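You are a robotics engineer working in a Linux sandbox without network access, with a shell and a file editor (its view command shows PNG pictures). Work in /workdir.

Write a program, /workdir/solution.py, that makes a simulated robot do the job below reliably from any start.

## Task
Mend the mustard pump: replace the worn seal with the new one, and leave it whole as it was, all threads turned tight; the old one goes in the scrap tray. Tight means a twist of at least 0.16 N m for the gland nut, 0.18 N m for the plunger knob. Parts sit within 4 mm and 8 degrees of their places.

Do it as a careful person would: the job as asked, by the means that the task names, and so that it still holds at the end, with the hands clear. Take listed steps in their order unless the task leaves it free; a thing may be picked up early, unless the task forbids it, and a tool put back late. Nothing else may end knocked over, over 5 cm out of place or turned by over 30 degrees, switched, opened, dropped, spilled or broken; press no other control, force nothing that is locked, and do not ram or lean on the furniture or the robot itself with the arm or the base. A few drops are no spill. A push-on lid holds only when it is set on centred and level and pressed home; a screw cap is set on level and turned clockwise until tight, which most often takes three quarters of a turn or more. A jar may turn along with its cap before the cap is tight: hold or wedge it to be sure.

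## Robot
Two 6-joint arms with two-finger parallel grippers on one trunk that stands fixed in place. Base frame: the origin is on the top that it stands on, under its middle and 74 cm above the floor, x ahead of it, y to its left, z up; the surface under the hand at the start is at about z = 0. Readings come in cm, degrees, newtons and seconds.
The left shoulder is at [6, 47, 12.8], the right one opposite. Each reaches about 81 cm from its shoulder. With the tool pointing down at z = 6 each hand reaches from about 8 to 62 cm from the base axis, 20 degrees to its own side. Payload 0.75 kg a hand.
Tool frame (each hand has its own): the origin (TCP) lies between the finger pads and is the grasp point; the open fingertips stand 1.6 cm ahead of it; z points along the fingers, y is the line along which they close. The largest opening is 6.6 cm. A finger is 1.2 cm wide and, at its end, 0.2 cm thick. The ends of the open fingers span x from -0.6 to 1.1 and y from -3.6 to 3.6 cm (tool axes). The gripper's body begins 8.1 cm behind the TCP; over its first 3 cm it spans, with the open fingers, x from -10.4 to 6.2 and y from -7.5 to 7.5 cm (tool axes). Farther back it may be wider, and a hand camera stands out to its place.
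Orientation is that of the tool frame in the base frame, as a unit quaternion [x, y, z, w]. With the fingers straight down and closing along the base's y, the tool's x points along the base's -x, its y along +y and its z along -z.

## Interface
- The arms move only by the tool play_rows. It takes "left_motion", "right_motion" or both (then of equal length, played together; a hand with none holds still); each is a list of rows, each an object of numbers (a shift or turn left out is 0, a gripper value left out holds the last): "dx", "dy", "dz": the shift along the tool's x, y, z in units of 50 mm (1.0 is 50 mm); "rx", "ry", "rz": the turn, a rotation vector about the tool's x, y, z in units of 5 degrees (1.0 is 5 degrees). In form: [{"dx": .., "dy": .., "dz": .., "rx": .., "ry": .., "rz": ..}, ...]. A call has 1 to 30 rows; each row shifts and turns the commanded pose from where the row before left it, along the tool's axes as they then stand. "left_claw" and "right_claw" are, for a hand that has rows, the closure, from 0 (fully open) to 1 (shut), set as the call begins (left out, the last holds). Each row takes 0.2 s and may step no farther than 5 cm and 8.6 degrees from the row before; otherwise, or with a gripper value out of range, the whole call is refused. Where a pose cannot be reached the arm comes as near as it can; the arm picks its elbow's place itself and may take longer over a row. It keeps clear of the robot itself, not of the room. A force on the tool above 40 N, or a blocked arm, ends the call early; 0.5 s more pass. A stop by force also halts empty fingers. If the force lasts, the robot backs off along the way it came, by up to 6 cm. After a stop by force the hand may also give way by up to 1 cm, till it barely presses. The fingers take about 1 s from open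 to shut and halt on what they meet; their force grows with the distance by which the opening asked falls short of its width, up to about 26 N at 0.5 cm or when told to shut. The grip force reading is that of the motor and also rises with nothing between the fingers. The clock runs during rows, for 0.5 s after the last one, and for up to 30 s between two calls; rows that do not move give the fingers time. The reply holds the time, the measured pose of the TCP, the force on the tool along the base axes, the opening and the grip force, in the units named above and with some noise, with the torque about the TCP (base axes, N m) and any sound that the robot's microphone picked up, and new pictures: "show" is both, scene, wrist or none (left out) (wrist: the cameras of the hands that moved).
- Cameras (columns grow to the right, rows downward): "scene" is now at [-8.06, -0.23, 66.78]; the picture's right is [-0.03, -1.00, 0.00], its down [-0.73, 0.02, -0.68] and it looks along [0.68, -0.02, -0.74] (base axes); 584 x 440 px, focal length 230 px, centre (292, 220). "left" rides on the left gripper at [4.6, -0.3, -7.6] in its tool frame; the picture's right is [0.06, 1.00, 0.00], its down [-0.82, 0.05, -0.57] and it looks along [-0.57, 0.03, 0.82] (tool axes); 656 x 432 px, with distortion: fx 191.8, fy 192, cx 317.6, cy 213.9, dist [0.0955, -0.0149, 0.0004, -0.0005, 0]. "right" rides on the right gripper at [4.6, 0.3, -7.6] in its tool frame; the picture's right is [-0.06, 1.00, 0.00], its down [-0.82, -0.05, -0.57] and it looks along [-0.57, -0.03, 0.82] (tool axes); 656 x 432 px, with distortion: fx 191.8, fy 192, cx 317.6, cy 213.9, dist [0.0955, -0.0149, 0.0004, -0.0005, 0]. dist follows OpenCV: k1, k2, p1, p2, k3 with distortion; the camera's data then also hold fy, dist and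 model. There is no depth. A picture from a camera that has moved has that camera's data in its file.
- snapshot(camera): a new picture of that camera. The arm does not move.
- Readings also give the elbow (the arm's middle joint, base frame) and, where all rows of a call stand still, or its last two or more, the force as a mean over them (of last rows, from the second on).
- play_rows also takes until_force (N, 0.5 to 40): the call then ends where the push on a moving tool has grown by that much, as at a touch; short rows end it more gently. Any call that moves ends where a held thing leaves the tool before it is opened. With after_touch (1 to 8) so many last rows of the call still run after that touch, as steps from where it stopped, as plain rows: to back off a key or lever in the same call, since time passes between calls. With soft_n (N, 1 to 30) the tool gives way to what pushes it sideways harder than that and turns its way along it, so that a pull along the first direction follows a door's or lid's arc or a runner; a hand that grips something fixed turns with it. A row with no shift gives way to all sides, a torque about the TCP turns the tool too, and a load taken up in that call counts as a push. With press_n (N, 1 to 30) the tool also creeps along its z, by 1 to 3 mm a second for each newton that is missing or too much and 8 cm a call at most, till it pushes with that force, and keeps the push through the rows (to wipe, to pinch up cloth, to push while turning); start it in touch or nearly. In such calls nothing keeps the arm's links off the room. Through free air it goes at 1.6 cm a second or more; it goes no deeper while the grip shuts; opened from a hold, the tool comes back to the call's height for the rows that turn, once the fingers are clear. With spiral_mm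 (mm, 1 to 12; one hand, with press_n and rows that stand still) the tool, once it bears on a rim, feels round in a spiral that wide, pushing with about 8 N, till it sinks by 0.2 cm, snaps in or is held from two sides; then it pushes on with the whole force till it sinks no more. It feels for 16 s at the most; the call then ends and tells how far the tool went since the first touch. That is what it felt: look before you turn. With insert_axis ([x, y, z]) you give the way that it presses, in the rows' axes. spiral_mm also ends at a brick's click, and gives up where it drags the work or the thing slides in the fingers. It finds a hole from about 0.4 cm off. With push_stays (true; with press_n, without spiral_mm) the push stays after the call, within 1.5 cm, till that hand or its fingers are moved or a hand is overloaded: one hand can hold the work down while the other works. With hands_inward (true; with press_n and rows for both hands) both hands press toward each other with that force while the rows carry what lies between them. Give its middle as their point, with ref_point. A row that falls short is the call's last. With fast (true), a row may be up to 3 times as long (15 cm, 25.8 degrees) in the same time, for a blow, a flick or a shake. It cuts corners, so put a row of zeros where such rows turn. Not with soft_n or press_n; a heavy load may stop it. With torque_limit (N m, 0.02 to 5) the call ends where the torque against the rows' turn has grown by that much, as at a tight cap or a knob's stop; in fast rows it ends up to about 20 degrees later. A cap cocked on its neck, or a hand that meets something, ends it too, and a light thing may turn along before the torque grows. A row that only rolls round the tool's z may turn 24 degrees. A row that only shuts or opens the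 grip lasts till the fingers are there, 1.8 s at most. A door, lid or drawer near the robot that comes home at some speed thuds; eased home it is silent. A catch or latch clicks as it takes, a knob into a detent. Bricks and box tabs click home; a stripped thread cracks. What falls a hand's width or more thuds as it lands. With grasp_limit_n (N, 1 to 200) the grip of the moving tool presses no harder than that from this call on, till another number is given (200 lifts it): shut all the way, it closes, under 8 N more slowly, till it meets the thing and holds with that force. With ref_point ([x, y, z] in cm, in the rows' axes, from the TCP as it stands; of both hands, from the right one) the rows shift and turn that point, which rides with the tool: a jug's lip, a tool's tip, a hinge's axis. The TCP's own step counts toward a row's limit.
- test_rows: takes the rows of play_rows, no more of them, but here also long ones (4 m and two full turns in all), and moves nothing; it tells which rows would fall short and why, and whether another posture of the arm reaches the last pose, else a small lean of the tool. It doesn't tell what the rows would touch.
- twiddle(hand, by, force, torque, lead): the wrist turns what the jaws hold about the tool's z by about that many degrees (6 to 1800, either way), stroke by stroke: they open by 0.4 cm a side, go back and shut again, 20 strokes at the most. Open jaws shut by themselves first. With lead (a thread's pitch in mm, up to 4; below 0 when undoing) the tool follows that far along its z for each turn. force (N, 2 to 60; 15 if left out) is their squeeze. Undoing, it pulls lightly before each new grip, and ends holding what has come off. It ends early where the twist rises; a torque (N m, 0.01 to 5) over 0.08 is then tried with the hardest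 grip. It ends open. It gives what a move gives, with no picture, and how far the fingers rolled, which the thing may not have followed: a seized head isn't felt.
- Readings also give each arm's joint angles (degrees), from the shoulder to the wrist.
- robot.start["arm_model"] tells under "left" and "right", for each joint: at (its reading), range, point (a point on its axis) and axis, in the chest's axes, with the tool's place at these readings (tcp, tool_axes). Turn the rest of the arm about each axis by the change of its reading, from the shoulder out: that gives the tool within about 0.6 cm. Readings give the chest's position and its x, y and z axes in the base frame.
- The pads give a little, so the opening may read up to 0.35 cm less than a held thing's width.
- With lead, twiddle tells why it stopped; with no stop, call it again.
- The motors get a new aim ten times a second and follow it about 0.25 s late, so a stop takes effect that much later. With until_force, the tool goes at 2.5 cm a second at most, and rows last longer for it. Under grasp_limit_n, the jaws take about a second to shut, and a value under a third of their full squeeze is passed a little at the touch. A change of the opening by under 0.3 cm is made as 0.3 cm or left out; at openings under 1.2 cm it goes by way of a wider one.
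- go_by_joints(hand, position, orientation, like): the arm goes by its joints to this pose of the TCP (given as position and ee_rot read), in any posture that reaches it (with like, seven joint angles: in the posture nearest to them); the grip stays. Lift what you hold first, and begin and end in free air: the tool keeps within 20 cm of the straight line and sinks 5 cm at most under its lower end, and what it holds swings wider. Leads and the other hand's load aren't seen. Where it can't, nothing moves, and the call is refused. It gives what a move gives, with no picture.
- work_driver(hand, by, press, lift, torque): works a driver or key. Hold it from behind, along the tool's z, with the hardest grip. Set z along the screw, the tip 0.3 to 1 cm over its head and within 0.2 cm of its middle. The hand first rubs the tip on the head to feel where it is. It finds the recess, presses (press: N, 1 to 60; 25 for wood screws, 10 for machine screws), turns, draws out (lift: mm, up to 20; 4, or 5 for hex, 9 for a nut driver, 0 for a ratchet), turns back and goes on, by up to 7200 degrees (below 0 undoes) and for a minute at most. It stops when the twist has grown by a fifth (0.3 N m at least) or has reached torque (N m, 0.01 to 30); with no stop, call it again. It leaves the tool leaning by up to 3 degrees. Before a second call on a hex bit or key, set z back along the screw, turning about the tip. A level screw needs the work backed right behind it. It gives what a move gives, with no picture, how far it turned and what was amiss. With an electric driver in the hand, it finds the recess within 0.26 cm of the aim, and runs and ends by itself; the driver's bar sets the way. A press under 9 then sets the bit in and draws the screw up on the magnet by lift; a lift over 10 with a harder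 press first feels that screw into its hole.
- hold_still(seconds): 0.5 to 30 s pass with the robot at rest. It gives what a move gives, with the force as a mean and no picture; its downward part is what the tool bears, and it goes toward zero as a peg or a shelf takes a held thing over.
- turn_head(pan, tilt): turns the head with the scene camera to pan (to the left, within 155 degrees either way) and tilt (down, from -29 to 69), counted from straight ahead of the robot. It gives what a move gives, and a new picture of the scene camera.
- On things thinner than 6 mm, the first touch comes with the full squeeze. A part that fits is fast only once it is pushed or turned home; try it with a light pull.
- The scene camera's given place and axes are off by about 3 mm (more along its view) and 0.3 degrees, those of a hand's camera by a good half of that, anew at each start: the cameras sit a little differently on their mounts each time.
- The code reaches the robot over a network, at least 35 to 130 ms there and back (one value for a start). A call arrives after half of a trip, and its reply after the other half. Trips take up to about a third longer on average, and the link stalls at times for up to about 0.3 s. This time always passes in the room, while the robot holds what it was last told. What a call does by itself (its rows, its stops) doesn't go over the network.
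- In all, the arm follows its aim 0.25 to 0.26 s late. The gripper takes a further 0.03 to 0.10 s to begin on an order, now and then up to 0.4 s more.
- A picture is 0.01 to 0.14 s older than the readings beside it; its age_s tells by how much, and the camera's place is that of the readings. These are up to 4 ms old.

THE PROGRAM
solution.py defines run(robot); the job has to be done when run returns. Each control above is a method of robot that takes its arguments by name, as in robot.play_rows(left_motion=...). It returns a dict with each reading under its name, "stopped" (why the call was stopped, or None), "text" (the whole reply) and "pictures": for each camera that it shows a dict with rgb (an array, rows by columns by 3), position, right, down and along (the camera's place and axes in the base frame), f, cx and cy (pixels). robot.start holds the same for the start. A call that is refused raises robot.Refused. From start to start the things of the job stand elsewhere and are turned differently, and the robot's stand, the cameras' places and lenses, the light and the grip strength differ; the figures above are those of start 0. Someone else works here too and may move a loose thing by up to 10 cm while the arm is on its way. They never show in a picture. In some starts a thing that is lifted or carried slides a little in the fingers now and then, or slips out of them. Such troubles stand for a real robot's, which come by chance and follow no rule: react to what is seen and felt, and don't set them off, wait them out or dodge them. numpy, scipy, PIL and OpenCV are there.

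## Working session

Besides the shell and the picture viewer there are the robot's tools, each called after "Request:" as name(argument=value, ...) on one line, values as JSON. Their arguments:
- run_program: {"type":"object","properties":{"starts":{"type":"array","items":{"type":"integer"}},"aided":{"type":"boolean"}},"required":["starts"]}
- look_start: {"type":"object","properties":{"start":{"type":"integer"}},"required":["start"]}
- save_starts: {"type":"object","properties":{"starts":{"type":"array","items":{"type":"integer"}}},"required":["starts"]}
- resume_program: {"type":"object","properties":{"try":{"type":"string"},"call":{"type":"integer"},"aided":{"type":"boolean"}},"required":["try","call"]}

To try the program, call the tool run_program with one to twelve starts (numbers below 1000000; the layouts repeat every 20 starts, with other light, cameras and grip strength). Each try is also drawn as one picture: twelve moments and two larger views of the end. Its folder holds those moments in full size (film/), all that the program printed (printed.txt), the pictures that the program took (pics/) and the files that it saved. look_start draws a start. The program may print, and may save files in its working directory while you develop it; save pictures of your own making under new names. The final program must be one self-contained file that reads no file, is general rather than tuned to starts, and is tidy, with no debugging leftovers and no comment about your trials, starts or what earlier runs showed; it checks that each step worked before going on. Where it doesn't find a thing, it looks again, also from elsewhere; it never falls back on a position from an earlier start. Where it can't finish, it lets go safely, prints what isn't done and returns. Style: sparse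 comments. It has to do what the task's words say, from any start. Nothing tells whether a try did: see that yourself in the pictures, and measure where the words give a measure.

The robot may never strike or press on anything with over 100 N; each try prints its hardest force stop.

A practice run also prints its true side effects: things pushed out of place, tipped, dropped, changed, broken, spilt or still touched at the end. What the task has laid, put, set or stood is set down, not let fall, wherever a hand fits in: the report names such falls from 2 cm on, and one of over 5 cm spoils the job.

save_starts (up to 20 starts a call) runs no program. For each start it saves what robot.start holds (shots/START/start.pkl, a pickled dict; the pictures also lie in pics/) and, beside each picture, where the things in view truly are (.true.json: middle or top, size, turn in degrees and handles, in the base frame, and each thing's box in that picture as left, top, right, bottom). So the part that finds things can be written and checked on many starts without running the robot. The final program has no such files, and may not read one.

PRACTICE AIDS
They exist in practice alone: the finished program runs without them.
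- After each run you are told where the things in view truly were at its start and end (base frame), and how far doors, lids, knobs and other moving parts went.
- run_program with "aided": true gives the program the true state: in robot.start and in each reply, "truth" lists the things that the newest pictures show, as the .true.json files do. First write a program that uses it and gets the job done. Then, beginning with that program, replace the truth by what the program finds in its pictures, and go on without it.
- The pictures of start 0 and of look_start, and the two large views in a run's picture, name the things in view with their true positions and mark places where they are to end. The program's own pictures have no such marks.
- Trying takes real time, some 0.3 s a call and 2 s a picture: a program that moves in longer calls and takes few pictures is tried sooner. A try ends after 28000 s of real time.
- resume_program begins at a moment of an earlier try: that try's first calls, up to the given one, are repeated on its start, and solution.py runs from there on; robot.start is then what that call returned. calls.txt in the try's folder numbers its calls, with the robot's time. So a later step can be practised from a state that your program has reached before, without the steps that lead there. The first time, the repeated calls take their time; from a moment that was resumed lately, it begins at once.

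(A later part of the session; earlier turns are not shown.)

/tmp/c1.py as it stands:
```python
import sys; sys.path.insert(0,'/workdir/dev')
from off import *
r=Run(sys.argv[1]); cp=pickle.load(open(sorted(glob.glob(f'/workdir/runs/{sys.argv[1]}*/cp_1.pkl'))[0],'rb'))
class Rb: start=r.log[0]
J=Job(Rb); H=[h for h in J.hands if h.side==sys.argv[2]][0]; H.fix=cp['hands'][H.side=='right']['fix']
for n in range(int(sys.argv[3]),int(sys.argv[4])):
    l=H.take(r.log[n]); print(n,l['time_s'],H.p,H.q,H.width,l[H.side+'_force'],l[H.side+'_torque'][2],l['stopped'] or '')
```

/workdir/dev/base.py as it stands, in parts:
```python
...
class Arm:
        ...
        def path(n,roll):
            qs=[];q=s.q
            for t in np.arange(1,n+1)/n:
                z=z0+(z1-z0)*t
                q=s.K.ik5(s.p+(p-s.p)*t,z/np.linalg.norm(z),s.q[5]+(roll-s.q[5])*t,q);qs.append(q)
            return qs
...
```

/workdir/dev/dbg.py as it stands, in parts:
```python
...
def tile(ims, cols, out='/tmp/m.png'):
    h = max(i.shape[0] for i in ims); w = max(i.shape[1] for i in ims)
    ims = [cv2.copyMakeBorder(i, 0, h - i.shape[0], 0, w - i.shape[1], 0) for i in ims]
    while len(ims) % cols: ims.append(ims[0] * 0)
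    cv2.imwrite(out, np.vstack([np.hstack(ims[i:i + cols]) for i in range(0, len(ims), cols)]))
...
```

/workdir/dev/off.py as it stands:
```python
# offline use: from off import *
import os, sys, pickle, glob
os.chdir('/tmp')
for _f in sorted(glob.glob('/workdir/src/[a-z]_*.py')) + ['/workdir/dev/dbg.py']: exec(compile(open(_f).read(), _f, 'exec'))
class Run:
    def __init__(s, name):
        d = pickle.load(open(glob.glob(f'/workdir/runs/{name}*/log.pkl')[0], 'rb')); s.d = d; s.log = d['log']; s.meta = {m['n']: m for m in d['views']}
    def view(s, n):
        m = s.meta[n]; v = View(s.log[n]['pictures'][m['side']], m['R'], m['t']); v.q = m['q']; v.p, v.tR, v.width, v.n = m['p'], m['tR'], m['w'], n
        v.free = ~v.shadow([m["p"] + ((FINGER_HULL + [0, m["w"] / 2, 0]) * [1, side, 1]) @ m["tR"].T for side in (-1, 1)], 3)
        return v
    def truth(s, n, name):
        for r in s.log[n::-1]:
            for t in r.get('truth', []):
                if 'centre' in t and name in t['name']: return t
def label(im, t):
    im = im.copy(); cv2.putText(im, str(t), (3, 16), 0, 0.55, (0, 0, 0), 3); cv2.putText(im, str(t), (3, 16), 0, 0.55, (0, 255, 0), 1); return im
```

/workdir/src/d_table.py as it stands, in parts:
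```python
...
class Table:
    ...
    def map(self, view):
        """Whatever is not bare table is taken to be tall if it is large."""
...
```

```bash
cd /workdir && cut -c1-250 runs/028_start3/dbg.txt | sed -n '/taking off the bush/,/fitting the gland/p'
```

```text
====  taking off the bush
> remove (bush)
 > take_off (bush)
  175 t338 open(3.93) ->  p [23.84 -7.37 23.63] r 0 w 3.88 Fz -0.4 Tz 0.03
  176 t339 see_pump(view176) -> Fit([23.94 -7.75  0.01] tilt [-0.01  0.02] lv [10.4] share [0.94]) [lv 13.70] T[24.5, -8.0, 14.3]/0/-90.0
  178 t341 see_pump(view178) -> Fit([23.93 -7.73  0.05] tilt [0.02 0.03] lv [10.4] share [0.89]) [lv 13.70] T[24.5, -8.0, 14.3]/0/-90.0
  184 t350 close_on([23.94 -7.72 14.3 ], [0. 0. 1.], 10) ->  [held [-0.04  0.    1.29] 0] T[24.5, -8.0, 14.3]/0/-96.0 p [23.93 -7.76 15.59] r -1 w 2.42 Fz 0.0 Tz -0.02
 > set_down (right, [20])
  185 t353 stance([20]) -> [109.1   -0.2  135.16  -2.4   47.5   49.87] [held [-0.04  0.    1.29] 0] T[24.6, -7.9, 22.6]/0/-98.0
  187 t360 see_load(view187) -> 1.00 [held [-0.08  0.01  1.19] 0] T[-3.0, -21.9, 4.8]/1/-105.0
  190 touch to [ -3.04 -22.08   1.49] err [ 0.   -0.05  0.18] Fz 11.4
  192 t367 open(4.03) ->  p [ -2.92 -22.13   1.81] r 51 w 4.06 Fz -5.8 Tz 0.07
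  194 t369 examine(view194) -> True s1.59 [at [ -2.97 -22.12   0.56] [0. 0. 1.]] T[-3.2, -21.6, 0.6]/0/-105.0
== checkpoint 5 call 194
====  putting the worn seal in the tray
> scrap (worn seal)
 > take_off (worn seal)
  196 t375 see_pump(view196) -> Fit([23.94 -7.75  0.  ] tilt [0.01 0.03] lv [10.4] share [0.95]) [lv 12.70] T[24.5, -8.0, 13.2]/0/-101.0
  198 t377 see_pump(view198) -> Fit([24.   -7.74  0.07] tilt [-0.02 -0.04] lv [10.4] share [0.78]) [lv 12.70] T[24.5, -8.0, 13.2]/0/-101.0
   202 t382 open(4.23) ->  p [23.9  -7.76 14.55] r -0 w 4.25 Fz 2.2 Tz 0.03
  !! close_on: the fingers closed to 3.04 cm, which is not the worn seal
 !! take_off: the fingers closed to 3.04 cm, which is not the worn seal
!! scrap: the fingers closed to 3.04 cm, which is not the worn seal
> recover ()
 > survey ()
> scrap (worn seal)
 > take_off (worn seal)
  208 t396 see_pump(view208) -> Fit([23.98 -7.74 -0.01] tilt [-0.01  0.03] lv [10.4] share [0.97]) [lv 12.70] T[24.5, -8.0, 13.2]/0/-101.0
  210 t398 see_pump(view210) -> Fit([24.   -7.72  0.1 ] tilt [-0.07 -0.07] lv [10.4] share [0.85]) [lv 12.70] T[24.5, -8.0, 13.2]/0/-101.0
  212 t402 close_on([23.99 -7.73 13.2 ], [0. 0. 1.], 10) ->  [held [-0.01 -0.    1.42] -0] T[24.5, -8.0, 13.2]/0/-101.0 p [23.91 -7.71 14.62] r -0 w 2.57 Fz 6.7 Tz 0.01
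 > set_down (right, [20])
  213 t405 stance([20]) -> [ 77.81  43.24  64.98  -2.4   74.24 -41.42] [held [-0.01 -0.    1.42] -0] T[24.6, -8.0, 22.4]/1/-101.0
  215 t410 see_load(view215) -> 1.00 [held [-0.17 -0.02  1.91] -0] T[17.1, 4.6, 3.7]/3/-47.0
  217 touch to [16.57  4.84  2.12] err [-0.08 -0.17  0.23] Fz 7.5
  219 t415 open(4.23) ->  p [16.53  4.78  2.57] r -40 w 4.25 Fz -2.5 Tz 0.0
  221 t417 examine(view221) -> True s1.53 [at [16.45  4.76  0.56] [0. 0. 1.]] T[17.2, 4.5, 0.5]/0/-48.0
 > find (left, worn seal)
   225 t434 open(4.23) ->  p [16.68  4.83  5.63] r -153 w 4.19 Fz 1.0 Tz 0.02
   226 t435 examine(view226) -> True s1.53 [at [16.81  4.76  0.42] [0. 0. 1.]] T[17.2, 4.5, 0.5]/0/-48.0
  226 t435 hover() -> [  74.51   24.57   97.11    2.84   57.99 -153.56] [at [16.81  4.76  0.42] [0. 0. 1.]] T[17.2, 4.5, 0.5]/0/-48.0
 > fetch (left, worn seal)
  > pick (left, worn seal)
   > find (left, worn seal)
     229 t439 examine(view229) -> True s1.51 [at [16.78  4.75  0.42] [0. 0. 1.]] T[17.2, 4.5, 0.5]/0/-48.0
    229 t439 hover() -> [  74.56   24.57   97.1     2.84   57.99 -153.51] [at [16.78  4.75  0.42] [0. 0. 1.]] T[17.2, 4.5, 0.5]/0/-48.0
   233 t446 close_on([16.78  4.75  0.42], [0. 0. 1.], 10) ->  [held [ 0.36 -0.    1.27] 0] T[17.1, 4.4, 0.5]/0/-47.0 p [16.43  4.93  1.7 ] r -153 w 2.51 Fz 13.3 Tz 0.02
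 > set_down (left, ((0, [21.01 19.72  0.4 ])))
  234 t447 stance(((0, [21.01 19.72  0.4 ]))) -> [  60.47    5.2   126.45    2.84   48.01 -117.6 ] [held [ 0.36 -0.    1.27] 0] T[16.7, 4.5, 4.1]/1/-47.0
  236 t451 see_load(view236) -> 0.90 [held [0.25 0.02 1.34] 0] T[21.4, 19.6, 4.8]/1/3.0
  238 touch to [20.76 19.74  1.95] err [ 0.03 -0.07  0.1 ] Fz 14.3
  240 t456 open(4.23) ->  p [20.87 19.61  2.05] r -117 w 4.22 Fz -2.9 Tz -0.02
  242 t458 examine(view242) -> True s1.45 [at [21.25 19.58  0.81] [0. 0. 1.]] T[21.6, 19.4, 0.9]/0/3.0
== checkpoint 6 call 243
====  fitting the new seal
> install (new seal)
 > fetch (right, new seal)
  > pick (right, new seal)
   > find (right, new seal)
    > survey ()
     249 t480 examine(view249) -> True s1.86 [at [37.77 -7.04  0.64] [0. 0. 1.]] T[38.2, -7.8, 0.5]/0/36.0
    249 t480 hover() -> [50.52 39.46 71.68 -2.4  71.31 41.29] [at [37.77 -7.04  0.64] [0. 0. 1.]] T[38.2, -7.8, 0.5]/0/36.0
   253 t488 close_on([37.77 -7.04  0.64], [0. 0. 1.], 10) ->  [held [ 0.28 -0.    1.46] 0] T[38.2, -7.8, 0.5]/0/36.0 p [38.05 -6.98  2.1 ] r 42 w 2.57 Fz 8.6 Tz -0.05
 > put_on (new seal)
  257 t500 see_load(view257) -> 1.00 [held [ 0.23 -0.02  1.48] 0] T[21.5, -11.0, 23.0]/1/-105.0
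  257 t500 see_pump(view257) -> Fit([23.94 -7.86 -0.07] tilt [-0.  0.] lv [10.4] share [0.96]) [held [ 0.23 -0.02  1.48] 0] T[21.5, -11.0, 23.0]/1/-105.0
  260 touch to [23.8  -8.04 21.8 ] err [-0.06  0.11  0.26] Fz 4.7
  261 touch to [23.8  -8.05 20.31] err [-0.07  0.09  0.85] Fz 8.5
  263 touch to [23.81 -8.04 20.31] err [0.05 0.22 0.23] Fz 6.0
  264 touch to [23.81 -8.06 18.83] err [0.02 0.17 1.66] Fz 13.7
   ! 266 play_rows stopped in row 4 (right hand): the held thing left the tool; the commanded pose is now the measured one stopped in row 4 (right hand): the held thing left the tool; the commanded pose is now the measured one
 !! put_on: the right arm was stopped: stopped in row 4 (right hand): the held thing left the tool; the commanded pose is now the measured one
!! install: the right arm was stopped: stopped in row 4 (right hand): the held thing left the tool; the commanded pose is now the measured one
> recover ()
 > survey ()
 > set_down (right, [20])
  271 t531 stance([20]) -> [ 28.12   1.02 133.37  -2.4   48.06 -61.1 ]
  273 t538 see_load(view273) -> 1.00 [held [ 0.26 -0.01 -0.67] 1] T[30.0, -34.1, 6.5]/14/105.0
  275 touch to [ 29.99 -33.74   1.41] err [-0.11  0.11  0.43] Fz 26.0
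  277 t543 open(4.23) ->  p [ 29.7  -33.61   1.87] r -62 w 4.22 Fz -3.9 Tz 0.05
  279 t545 examine(view279) -> True s1.75 [at [ 29.46 -33.82   0.44] [0. 0. 1.]] T[29.5, -34.5, 0.5]/0/105.0
> install (new seal)
 > fetch (right, new seal)
  > pick (right, new seal)
   > find (right, new seal)
     281 t549 examine(view281) -> True s1.67 [at [ 29.49 -33.88   0.47] [0. 0. 1.]] T[29.5, -34.5, 0.5]/0/105.0
    281 t549 hover() -> [ 28.97   0.63 134.14  -2.4   47.68 -60.26] [at [ 29.49 -33.88   0.47] [0. 0. 1.]] T[29.5, -34.5, 0.5]/0/105.0
   284 t555 close_on([ 29.49 -33.88   0.47], [0. 0. 1.], 10) ->  [held [0.31 0.   1.34] -0] T[29.7, -34.5, 0.5]/0/104.0 p [ 29.78 -33.57   1.82] r -61 w 2.48 Fz 5.6 Tz -0.05
 > put_on (new seal)
  287 t562 see_load(view287) -> 1.00 [held [ 0.23 -0.02  1.48] 0] T[21.3, -11.0, 22.8]/1/-119.0
  287 t562 see_pump(view287) -> Fit([23.95 -7.85 -0.05] tilt [-0.  0.] lv [10.4] share [0.94]) [held [ 0.23 -0.02  1.48] 0] T[21.3, -11.0, 22.8]/1/-119.0
  291 touch to [23.82 -8.02 21.8 ] err [-0.11  0.06  0.04] Fz 4.9
  292 touch to [23.81 -8.03 20.32] err [-0.02 -0.03  0.86] Fz 9.2
  294 touch to [23.83 -8.03 20.32] err [-0.1   0.03  0.1 ] Fz 4.5
  295 touch to [23.81 -8.04 18.83] err [-0.09 -0.01  0.12] Fz 4.9
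  296 touch to [23.8  -8.05 17.35] err [-0.1   0.02 -0.2 ] Fz 4.5
  297 touch to [23.82 -8.03 15.87] err [-0.1   0.01 -0.14] Fz 3.9
  298 touch to [23.82 -8.03 14.38] err [-0.08  0.07  0.21] Fz 14.8
 300 t581 open(4.03) ->  p [23.72 -7.98 14.6 ] r -163 w 4.06 Fz 0.3 Tz -0.01
== checkpoint 7 call 301
====  fitting the bush
> install (bush)
 > fetch (right, bush)
  > pick (right, bush)
   > find (right, bush)
     303 t590 examine(view303) -> True s1.28 [at [ -2.97 -22.12   0.53] [0. 0. 1.]] T[-3.2, -21.6, 0.6]/0/-105.0
    303 t590 hover() -> [ 109.62   -0.51  135.69   -2.4    47.27 -119.61] [at [ -2.97 -22.12   0.53] [0. 0. 1.]] T[-3.2, -21.6, 0.6]/0/-105.0
   308 t600 close_on([ -2.97 -22.12   0.53], [0. 0. 1.], 10) ->  [held [0.47 0.   1.15] -0] T[-3.2, -21.6, 0.6]/0/-106.0 p [ -3.28 -22.46   1.67] r -119 w 2.45 Fz 3.1 Tz 0.03
 > put_on (bush)
  311 t606 see_load(view311) -> 1.00 [held [ 0.44 -0.01  1.14] -0] T[21.4, -11.1, 23.1]/0/-112.0
  311 t606 see_pump(view311) -> Fit([23.93 -7.83 -0.03] tilt [-0.  0.] lv [10.4] share [0.94]) [held [ 0.44 -0.01  1.14] -0] T[21.4, -11.1, 23.1]/0/-112.0
  318 touch to [23.65 -8.17 21.46] err [-0.09  0.04  0.09] Fz 3.7
  319 touch to [23.65 -8.18 19.88] err [-0.02  0.01  0.08] Fz 3.8
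  320 touch to [23.64 -8.18 18.3 ] err [ 0.05  0.16 -0.2 ] Fz 4.7
  321 touch to [23.65 -8.16 16.72] err [-0.04  0.02 -0.26] Fz 4.6
  322 touch to [23.65 -8.17 15.14] err [0.03 0.02 0.44] Fz 18.7
 324 t623 open(3.83) ->  p [23.65 -8.13 15.58] r -164 w 3.81 Fz -0.1 Tz -0.03
== checkpoint 8 call 325
====  fitting the gland nut
```

```bash
cd /workdir && python3 /tmp/c1.py 028_start0 right 178 204; python3 /tmp/c1.py 028_start3 right 175 213;  python3 /tmp/c1.py 028_start3 right 256 300; ls runs/028_start3 runs/028_start3/film
```

```text
178 352.9 [ 10.64 -16.06   9.29] [  82.12   -2.    119.41   -1.1    62.4  -130.11] 5.85 [-0.2, 1.4, -7.4] 0.01 
179 359.7 [29.35 -3.21 23.63] [ 62.37  32.72  40.81  -0.52 106.9   -0.42] 5.85 [-10.3, -17.9, -9.4] 0.0 
180 361.1 [29.36 -3.16 23.64] [ 62.37  33.01  40.29  -0.49 107.19  -0.31] 3.95 [3.0, 5.6, 6.3] -0.04 
181 361.9 [29.36 -3.15 23.62] [ 62.37  33.02  40.3   -0.49 107.19  -0.31] 3.95 [2.9, 5.6, 5.0] 0.02 
182 363.2 [29.66 -3.19 17.18] [62.05 30.03 57.87 -0.51 92.45 -0.99] 3.95 [10.3, 21.4, 3.5] 0.01 
183 364.0 [29.77 -3.2  17.19] [62.05 30.   57.9  -0.82 92.31 -0.99] 3.95 [10.5, 18.8, 4.1] 0.0 
184 365.5 [29.56 -3.24 15.36] [62.28 29.62 62.03 -0.9  88.52 -0.99] 3.95 [0.8, 2.3, 4.6] 0.0 
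185 367.0 [29.6  -3.23 15.07] [62.29 29.99 61.97 -1.01 88.58 -0.8 ] 2.65 [-7.0, -12.8, 0.5] 0.0 
186 370.1 [29.65 -3.26 23.86] [ 62.21  33.72  38.6   -0.99 108.39  -0.69] 2.65 [-9.2, -18.9, -10.4] 0.04 
187 375.2 [ 18.13 -26.68   5.57] [ 59.91 -11.38 137.92  -1.21  53.59  -1.91] 2.62 [0.5, 1.5, 4.4] -0.08 
188 376.0 [ 18.13 -26.69   5.52] [ 59.89 -11.3  137.97  -1.2   53.49  -1.99] 2.62 [0.7, 0.9, 5.0] -0.03 
189 378.6 [ 18.19 -26.53   2.38] [ 60.12  -6.3  140.66  -1.49  45.49  -1.49] 2.65 [1.4, 0.8, 6.1] -0.01 
190 379.9 [ 18.3  -26.39   1.67] [ 59.89  -4.86 140.94  -1.19  43.61  -2.09] 2.65 [1.5, -0.9, 19.0] 0.06 
191 380.9 [ 18.28 -26.39   1.67] [ 59.88  -4.9  140.98  -1.11  43.57  -2.3 ] 2.65 [1.1, 3.3, -4.8] 0.08 
192 382.3 [ 18.33 -26.43   1.68] [ 59.67  -4.86 140.93  -1.02  43.7   -2.3 ] 4.03 [-0.9, -2.8, -1.2] 0.02 
193 383.5 [ 18.34 -26.39   6.04] [ 59.49 -11.86 137.28  -0.69  53.95  -2.79] 4.03 [1.2, 0.3, -8.5] 0.01 
194 384.2 [ 18.35 -26.41   6.13] [ 59.46 -11.97 137.18  -0.72  54.19  -2.79] 4.03 [0.5, 0.3, -7.9] 0.04 
195 389.0 [29.3  -3.26 23.43] [ 62.61  32.91  40.88  -1.08 107.16  -0.  ] 4.03 [-9.0, -18.1, -8.8] 0.03 
196 389.8 [29.31 -3.22 23.51] [ 62.61  33.14  40.31  -1.08 107.48  -0.  ] 4.03 [-8.9, -18.2, -9.9] 0.04 
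197 391.1 [29.52 -3.38 15.73] [62.35 30.   60.69 -1.17 90.38 -0.39] 4.03 [9.5, 19.5, 3.5] -0.03 
198 391.8 [29.52 -3.39 15.76] [62.35 29.9  60.79 -1.19 90.28 -0.39] 4.03 [9.6, 19.2, 4.0] -0.02 
199 393.4 [29.52 -3.04 14.43] [62.36 29.98 63.2  -0.7  86.86 -0.89] 4.03 [1.1, 1.7, 5.4] -0.03 
200 394.8 [29.58 -3.26 14.43] [62.37 29.69 63.69 -1.21 86.79 -0.  ] 4.03 [0.8, 1.9, 5.3] 0.0 
201 396.1 [29.61 -3.29 14.36] [62.28 29.75 63.73 -1.1  86.8   0.01] 3.17 [-2.6, -6.6, 1.7] 0.03 
202 397.9 [29.6  -3.31 14.36] [62.29 29.77 63.69 -1.11 86.9   0.01] 4.28 [-1.9, -3.7, -1.4] -0.03 
203 399.3 [29.6  -3.31 14.36] [62.29 29.77 63.69 -1.11 86.9   0.01] 4.28 [-1.7, -2.7, -2.3] -0.02 
175 338.2 [23.84 -7.37 23.63] [64.77 16.7  66.99 -1.91 98.98  0.11] 3.88 [-0.5, -3.0, -0.4] 0.03 
176 339.0 [23.84 -7.37 23.63] [64.77 16.7  66.99 -1.91 98.98  0.11] 3.88 [-0.7, -2.6, 0.5] -0.05 
177 340.3 [23.97 -7.33 17.65] [64.75 16.31 79.01 -2.18 86.8  -0.4 ] 3.88 [5.9, 10.4, 3.3] -0.05 
178 341.1 [23.99 -7.34 17.6 ] [64.74 16.3  79.1  -2.2  86.7  -0.51] 3.88 [5.2, 10.4, 2.4] -0.02 
179 342.6 [23.79 -7.57 14.83] [64.9  17.28 83.02 -2.31 83.01 -0.51] 3.88 [0.4, 0.5, 5.1] 0.06 
180 344.0 [24.11 -7.83 15.54] [64.32 16.13 83.32 -2.21 82.8  -0.4 ] 3.88 [2.0, 0.7, 4.7] -0.01 
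181 345.4 [23.73 -7.84 15.65] [64.92 15.91 83.42 -2.51 83.11 -1.  ] 3.88 [1.4, 0.9, 4.9] 0.0 
182 346.7 [23.85 -7.85 15.57] [64.72 16.11 83.29 -2.4  83.19 -0.11] 3.88 [1.0, 1.2, 4.5] 0.01 
183 348.1 [23.89 -7.77 15.73] [64.7  16.21 82.83 -2.38 83.52 -0.99] 3.88 [-0.1, 0.8, 3.7] -0.03 
184 349.9 [23.93 -7.76 15.59] [64.59 16.42 82.81 -2.22 83.49 -1.09] 2.42 [-1.2, -2.8, 0.0] -0.02 
185 352.8 [23.96 -7.69 23.88] [64.72 15.98 67.57 -2.5  98.8  -0.88] 2.36 [-6.1, -11.4, -6.2] 0.04 
186 359.6 [ -2.82 -22.47   5.85] [109.26  -6.57 132.62  -2.81  56.7   50.61] 2.36 [-1.3, 0.8, 4.6] -0.03 
187 360.4 [ -2.79 -22.47   5.81] [109.28  -6.57 132.7   -2.93  56.59  50.79] 2.36 [-0.1, 0.5, 4.6] -0.04 
188 362.1 [ -2.69 -22.4    2.21] [108.91  -1.34 135.7   -2.8   48.27  50.6 ] 2.36 [-0.5, 1.2, 5.0] 0.08 
189 363.6 [ -3.03 -21.99   2.47] [109.19  -0.97 134.56  -2.59  48.97  50.51] 2.36 [0.6, 0.7, 4.8] 0.04 
190 364.7 [ -3.03 -22.13   1.67] [109.31   0.   135.5   -2.61  46.91  50.69] 2.36 [1.0, -1.2, 11.4] -0.07 
191 365.8 [ -2.96 -22.15   1.75] [109.11  -0.13 135.46  -2.51  47.19  50.29] 2.36 [-2.0, 5.7, -6.6] 0.05 
192 366.8 [ -2.92 -22.13   1.81] [109.19  -0.29 135.49  -2.81  47.2   50.7 ] 4.06 [-1.8, 1.6, -5.8] 0.07 
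193 368.0 [ -2.88 -22.14   6.42] [108.82  -7.35 132.1   -2.28  56.97  50.01] 4.06 [0.5, 1.1, -7.0] 0.02 
194 368.8 [ -2.89 -22.14   6.45] [108.79  -7.37 132.06  -2.21  57.06  49.99] 4.06 [-1.3, 0.8, -6.4] 0.06 
195 374.2 [23.97 -7.57 23.76] [64.51 16.39 67.19 -1.91 99.   -0.61] 4.06 [-4.7, -11.5, -6.7] -0.01 
196 374.9 [24.01 -7.5  23.79] [64.5  16.56 66.89 -1.91 99.11 -0.69] 4.06 [-5.2, -11.7, -6.3] -0.04 
197 376.2 [23.77 -7.51 16.61] [64.77 15.82 81.7  -1.91 84.28 -0.59] 4.06 [4.1, 9.8, 2.8] 0.0 
198 377.0 [23.75 -7.51 16.57] [64.79 15.81 81.8  -1.9  84.19 -0.59] 4.06 [5.0, 9.7, 2.2] -0.02 
199 378.6 [23.89 -7.64 14.4 ] [64.82 16.82 84.52 -2.47 81.11 -1.19] 4.06 [0.2, 1.6, 4.3] -0.05 
200 379.9 [23.92 -7.78 14.62] [64.62 16.66 84.34 -2.3  81.68 -0.01] 4.06 [0.3, 0.6, 4.8] 0.03 
201 381.5 [23.95 -7.78 14.56] [64.49 16.68 84.42 -2.08 81.53  0.12] 3.04 [4.3, 5.7, 9.4] -0.04 
202 382.5 [23.9  -7.76 14.55] [64.53 16.69 84.43 -2.   81.53 -0.  ] 4.25 [-0.5, -1.8, 2.2] 0.03 
203 383.9 [23.89 -7.76 14.49] [64.53 16.72 84.48 -1.99 81.47 -0.  ] 4.25 [-1.4, -1.9, 3.0] -0.02 
204 386.7 [23.76 -7.7  24.62] [ 64.63  16.24  65.76  -1.8  100.66   0.3 ] 4.25 [-5.3, -11.4, -5.9] -0.02 
205 390.2 [ 26.55 -47.38  32.9 ] [ -2.67 -24.21  94.23  -1.47 112.62  -2.1 ] 4.25 [-4.2, 0.8, -7.9] -0.02 
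206 391.3 [ 26.56 -47.38  32.93] [ -2.67 -24.16  94.13  -1.47 112.71  -2.  ] 4.25 [-4.5, -0.6, -7.1] 0.04 
207 395.4 [22.82 -7.62 23.47] [66.51 15.29 69.35 -3.28 98.06  1.39] 4.25 [-4.5, -10.9, -5.9] 0.02 
208 396.2 [22.87 -7.54 23.47] [66.5  15.45 69.12 -3.29 98.08  1.4 ] 4.25 [-4.8, -11.5, -6.3] 0.01 
209 397.5 [24.   -7.79 16.24] [64.77 15.72 82.57 -2.82 83.69  0.18] 4.25 [0.1, 0.6, 3.4] 0.0 
210 398.3 [24.01 -7.78 16.19] [64.74 15.74 82.63 -2.79 83.59  0.17] 4.25 [-1.0, 1.1, 4.8] -0.03 
211 399.8 [23.95 -7.7  14.85] [64.82 16.33 84.37 -2.71 81.35 -0.12] 4.25 [0.3, 0.9, 4.8] 0.04 
212 401.8 [23.91 -7.71 14.62] [64.78 16.6  84.4  -2.52 81.41 -0.1 ] 2.57 [2.8, 3.7, 6.7] 0.01 
256 499.2 [ 20.77 -11.14  24.28] [  67.08    6.48   79.82   -2.9    95.61 -160.32] 2.48 [4.7, 12.5, 4.3] -0.05 
257 499.9 [ 20.77 -11.15  24.28] [  67.07    6.46   79.82   -2.9    95.62 -160.4 ] 2.48 [2.8, 7.6, 0.6] 0.01 
258 501.1 [23.77 -8.18 23.88] [  64.74   15.01   68.95   -2.68   98.62 -163.31] 2.48 [-5.3, -10.6, -6.4] 0.01 
259 503.0 [23.75 -8.07 23.34] [  64.71   14.92   70.13   -2.42   97.31 -163.22] 2.42 [6.3, 14.7, 4.7] -0.03 
260 504.5 [23.74 -7.93 22.06] [  64.78   14.83   72.71   -2.4    94.59 -163.1 ] 2.45 [5.8, 13.2, 4.7] 0.01 
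261 505.9 [23.73 -7.96 21.16] [  64.7    14.19   75.32   -2.2    91.92 -163.59] 2.6 [3.5, 8.8, 8.5] -0.03 
262 509.3 [23.9  -7.83 20.61] [  64.7    15.35   74.72   -2.51   92.44 -164.52] 2.57 [-7.1, -11.1, -2.4] 0.03 
263 510.1 [23.86 -7.82 20.54] [  64.61   14.89   75.51   -2.21   91.5  -164.5 ] 2.57 [6.6, 13.7, 6.0] -0.02 
264 511.5 [23.83 -7.89 20.48] [  64.69   13.31   77.89   -2.38   88.69 -164.31] 2.57 [2.4, 9.3, 13.7] -0.05 
265 515.0 [23.84 -7.86 20.44] [  64.8    14.39   76.42   -2.59   90.52 -165.3 ] 2.57 [-5.8, -9.3, 4.7] -0.03 
266 517.1 [23.76 -7.97 18.74] [  64.65   14.97   78.84   -2.22   88.55 -166.  ] 2.2 [2.0, 2.6, 1.6] 0.0 stopped in row 4 (right hand): the held thing left the tool; the commanded pose is now the measured one
267 518.5 [23.76 -7.98 18.73] [  64.68   14.98   78.85   -2.29   88.54 -166.  ] 2.2 [1.3, 1.9, 1.6] 0.0 
268 520.3 [23.87 -7.77 24.32] [  64.71   16.32   66.21   -2.39  100.39 -165.9 ] 2.2 [-4.5, -11.2, -6.7] 0.01 
269 528.0 [ 25.56 -39.05  33.34] [ 20.8  -23.38  92.72  -1.79 112.59 -34.91] 2.2 [5.2, 2.6, 6.3] 0.0 
270 529.9 [ 25.82 -47.24  33.23] [ -2.2  -25.7   94.63  -1.6  113.04  -1.31] 2.2 [1.6, -0.1, 5.5] 0.01 
271 531.0 [ 25.8  -47.29  33.18] [ -2.38 -25.71  94.73  -1.58 113.03  -1.3 ] 2.2 [3.6, 0.8, 5.6] 0.0 
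272 537.1 [ 29.98 -33.22   5.93] [ 29.22  -3.85 129.41  -2.58  57.23 -60.29] 2.2 [1.2, 0.6, 4.3] 0.03 
273 537.9 [ 29.96 -33.22   5.89] [ 29.23  -3.83 129.5   -2.57  57.11 -60.29] 2.2 [1.1, 1.0, 5.2] 0.03 
274 539.7 [ 29.87 -33.6    2.25] [ 28.53   0.7  133.08  -2.38  48.9  -61.49] 2.2 [1.5, 0.3, 5.1] 0.07 
275 541.0 [ 29.88 -33.63   1.84] [ 28.22   1.39 133.3   -1.92  48.11 -61.82] 2.2 [-5.2, -0.7, 26.0] 0.01 
276 542.0 [ 29.73 -33.65   1.85] [ 28.24   1.4  133.27  -1.76  48.58 -61.79] 2.2 [-1.8, 0.8, -4.2] 0.09 
277 543.0 [ 29.7  -33.61   1.87] [ 28.3    1.33 133.28  -1.68  48.58 -61.88] 4.22 [1.6, 1.3, -3.9] 0.05 
278 544.2 [ 29.86 -33.63   6.15] [ 28.42  -5.01 130.21  -2.29  57.02 -60.61] 4.22 [0.9, -0.4, -6.3] -0.02 
279 545.0 [ 29.85 -33.63   6.18] [ 28.43  -5.07 130.2   -2.29  57.08 -60.61] 4.22 [0.7, -0.2, -7.3] -0.05 
280 548.0 [ 29.66 -33.5    6.05] [ 28.91  -5.2  130.64  -2.38  56.61 -60.1 ] 4.22 [7.4, 2.7, 0.2] -0.05 
281 548.8 [ 29.62 -33.53   6.  ] [ 28.92  -5.21 130.78  -2.4   56.49 -60.1 ] 4.22 [6.6, 3.0, 0.6] -0.07 
282 551.4 [ 29.4  -33.61   3.15] [ 29.04  -1.31 133.22  -2.47  50.81 -60.7 ] 4.22 [1.1, 0.4, 3.9] 0.04 
283 552.8 [ 29.59 -33.6    1.84] [ 28.82   0.9  133.91  -2.4   47.81 -60.91] 4.19 [1.8, -1.2, 10.3] -0.09 
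284 555.0 [ 29.78 -33.57   1.82] [ 28.69   1.03 133.82  -2.42  47.4  -61.11] 2.48 [2.0, 0.1, 5.6] -0.05 
285 556.2 [ 29.65 -33.4    6.17] [ 28.94  -5.43 130.62  -2.09  56.58 -60.81] 2.39 [-0.2, -1.2, -5.4] -0.01 
286 561.6 [ 20.55 -11.17  24.05] [  67.41    6.68   80.     -3.     95.89 -159.41] 2.39 [-3.9, -10.0, -5.8] 0.03 
287 562.4 [ 20.56 -11.16  24.05] [  67.5     6.79   79.84   -3.19   96.04 -159.53] 2.39 [-2.8, -7.6, -3.5] -0.03 
288 563.6 [23.57 -7.99 23.8 ] [  65.23   15.12   68.95   -2.99   98.42 -162.  ] 2.39 [-4.6, -10.5, -5.9] -0.01 
289 565.0 [23.81 -8.07 23.52] [  64.62   14.56   70.29   -2.4    96.91 -162.7 ] 2.39 [6.9, 14.5, 6.3] 0.01 
290 566.4 [23.76 -8.08 23.38] [  64.64   15.28   69.52   -2.3    98.02 -162.  ] 2.39 [6.4, 14.4, 4.5] -0.04 
291 567.9 [23.71 -7.96 21.84] [  64.8    14.89   73.04   -2.38   94.43 -161.78] 2.48 [6.1, 14.1, 4.9] 0.05 
292 569.3 [23.79 -8.06 21.18] [  64.74   13.9    75.71   -2.59   91.6  -162.  ] 2.57 [3.6, 10.0, 9.2] 0.01 
293 572.8 [23.72 -7.99 20.44] [  64.68   15.1    75.4    -2.19   92.29 -162.28] 2.57 [-7.9, -14.5, -2.7] 0.03 
294 573.5 [23.72 -7.99 20.42] [  64.73   14.69   76.03   -2.3    91.51 -162.31] 2.57 [5.4, 13.3, 4.5] -0.02 
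295 575.0 [23.73 -8.05 18.95] [  64.78   14.51   79.09   -2.5    88.39 -162.39] 2.57 [3.8, 12.4, 4.9] -0.05 
296 576.4 [23.71 -8.03 17.15] [  64.77   15.18   81.59   -2.4    85.71 -162.5 ] 2.57 [-0.1, 1.9, 4.5] 0.0 
297 577.6 [23.71 -8.02 15.73] [  64.77   15.6    83.72   -2.41   83.2  -162.5 ] 2.57 [0.3, 0.1, 3.9] 0.02 
298 578.8 [23.73 -7.96 14.59] [  64.75   16.03   85.3    -2.34   81.07 -163.01] 2.57 [1.0, 2.0, 14.8] -0.07 
299 580.0 [23.72 -7.97 14.59] [  64.75   16.03   85.31   -2.33   81.09 -162.91] 2.57 [-1.9, -4.4, -2.8] 0.01 
runs/028_start3:
calls.txt
cp_0.pkl
cp_1.pkl
cp_10.pkl
cp_11.pkl
cp_2.pkl
cp_3.pkl
cp_4.pkl
cp_5.pkl
cp_6.pkl
cp_7.pkl
cp_8.pkl
cp_9.pkl
dbg.txt
film
film.png
log.pkl
pics
printed.txt
solution.py

runs/028_start3/film:
00_0s.png
01_34s.png
02_83s.png
03_128s.png
04_179s.png
05_251s.png
06_384s.png
07_497s.png
08_594s.png
09_701s.png
10_869s.png
11_966s.png
```

```bash
cd /workdir && cat > /tmp/v5.py <<'E'
import sys; sys.path.insert(0,'/workdir/dev')
from off import *
# v5.py scale box run:n run:n ...
S=float(sys.argv[1]); x0,y0,x1,y1=map(int,sys.argv[2].split(',')); cols=int(sys.argv[3])
ims=[]; runs={}
for a in sys.argv[4:]:
    rn,ns=a.split(':')
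    if rn not in runs: runs={rn:Run(rn)}
    for n in ns.split(','):
        v=runs[rn].view(int(n)); ims.append(label(cv2.resize(v.rgb.astype(np.uint8)[y0:y1,x0:x1,::-1],None,fx=S,fy=S,interpolation=cv2.INTER_CUBIC),rn+' '+n))
tile(ims,cols)
E
python3 /tmp/v5.py 2.5 240,100,400,290 4 028_start3:176,178,196,198,257,287,311 028_start0:101,107,188,194
```

```text
(no output)
```

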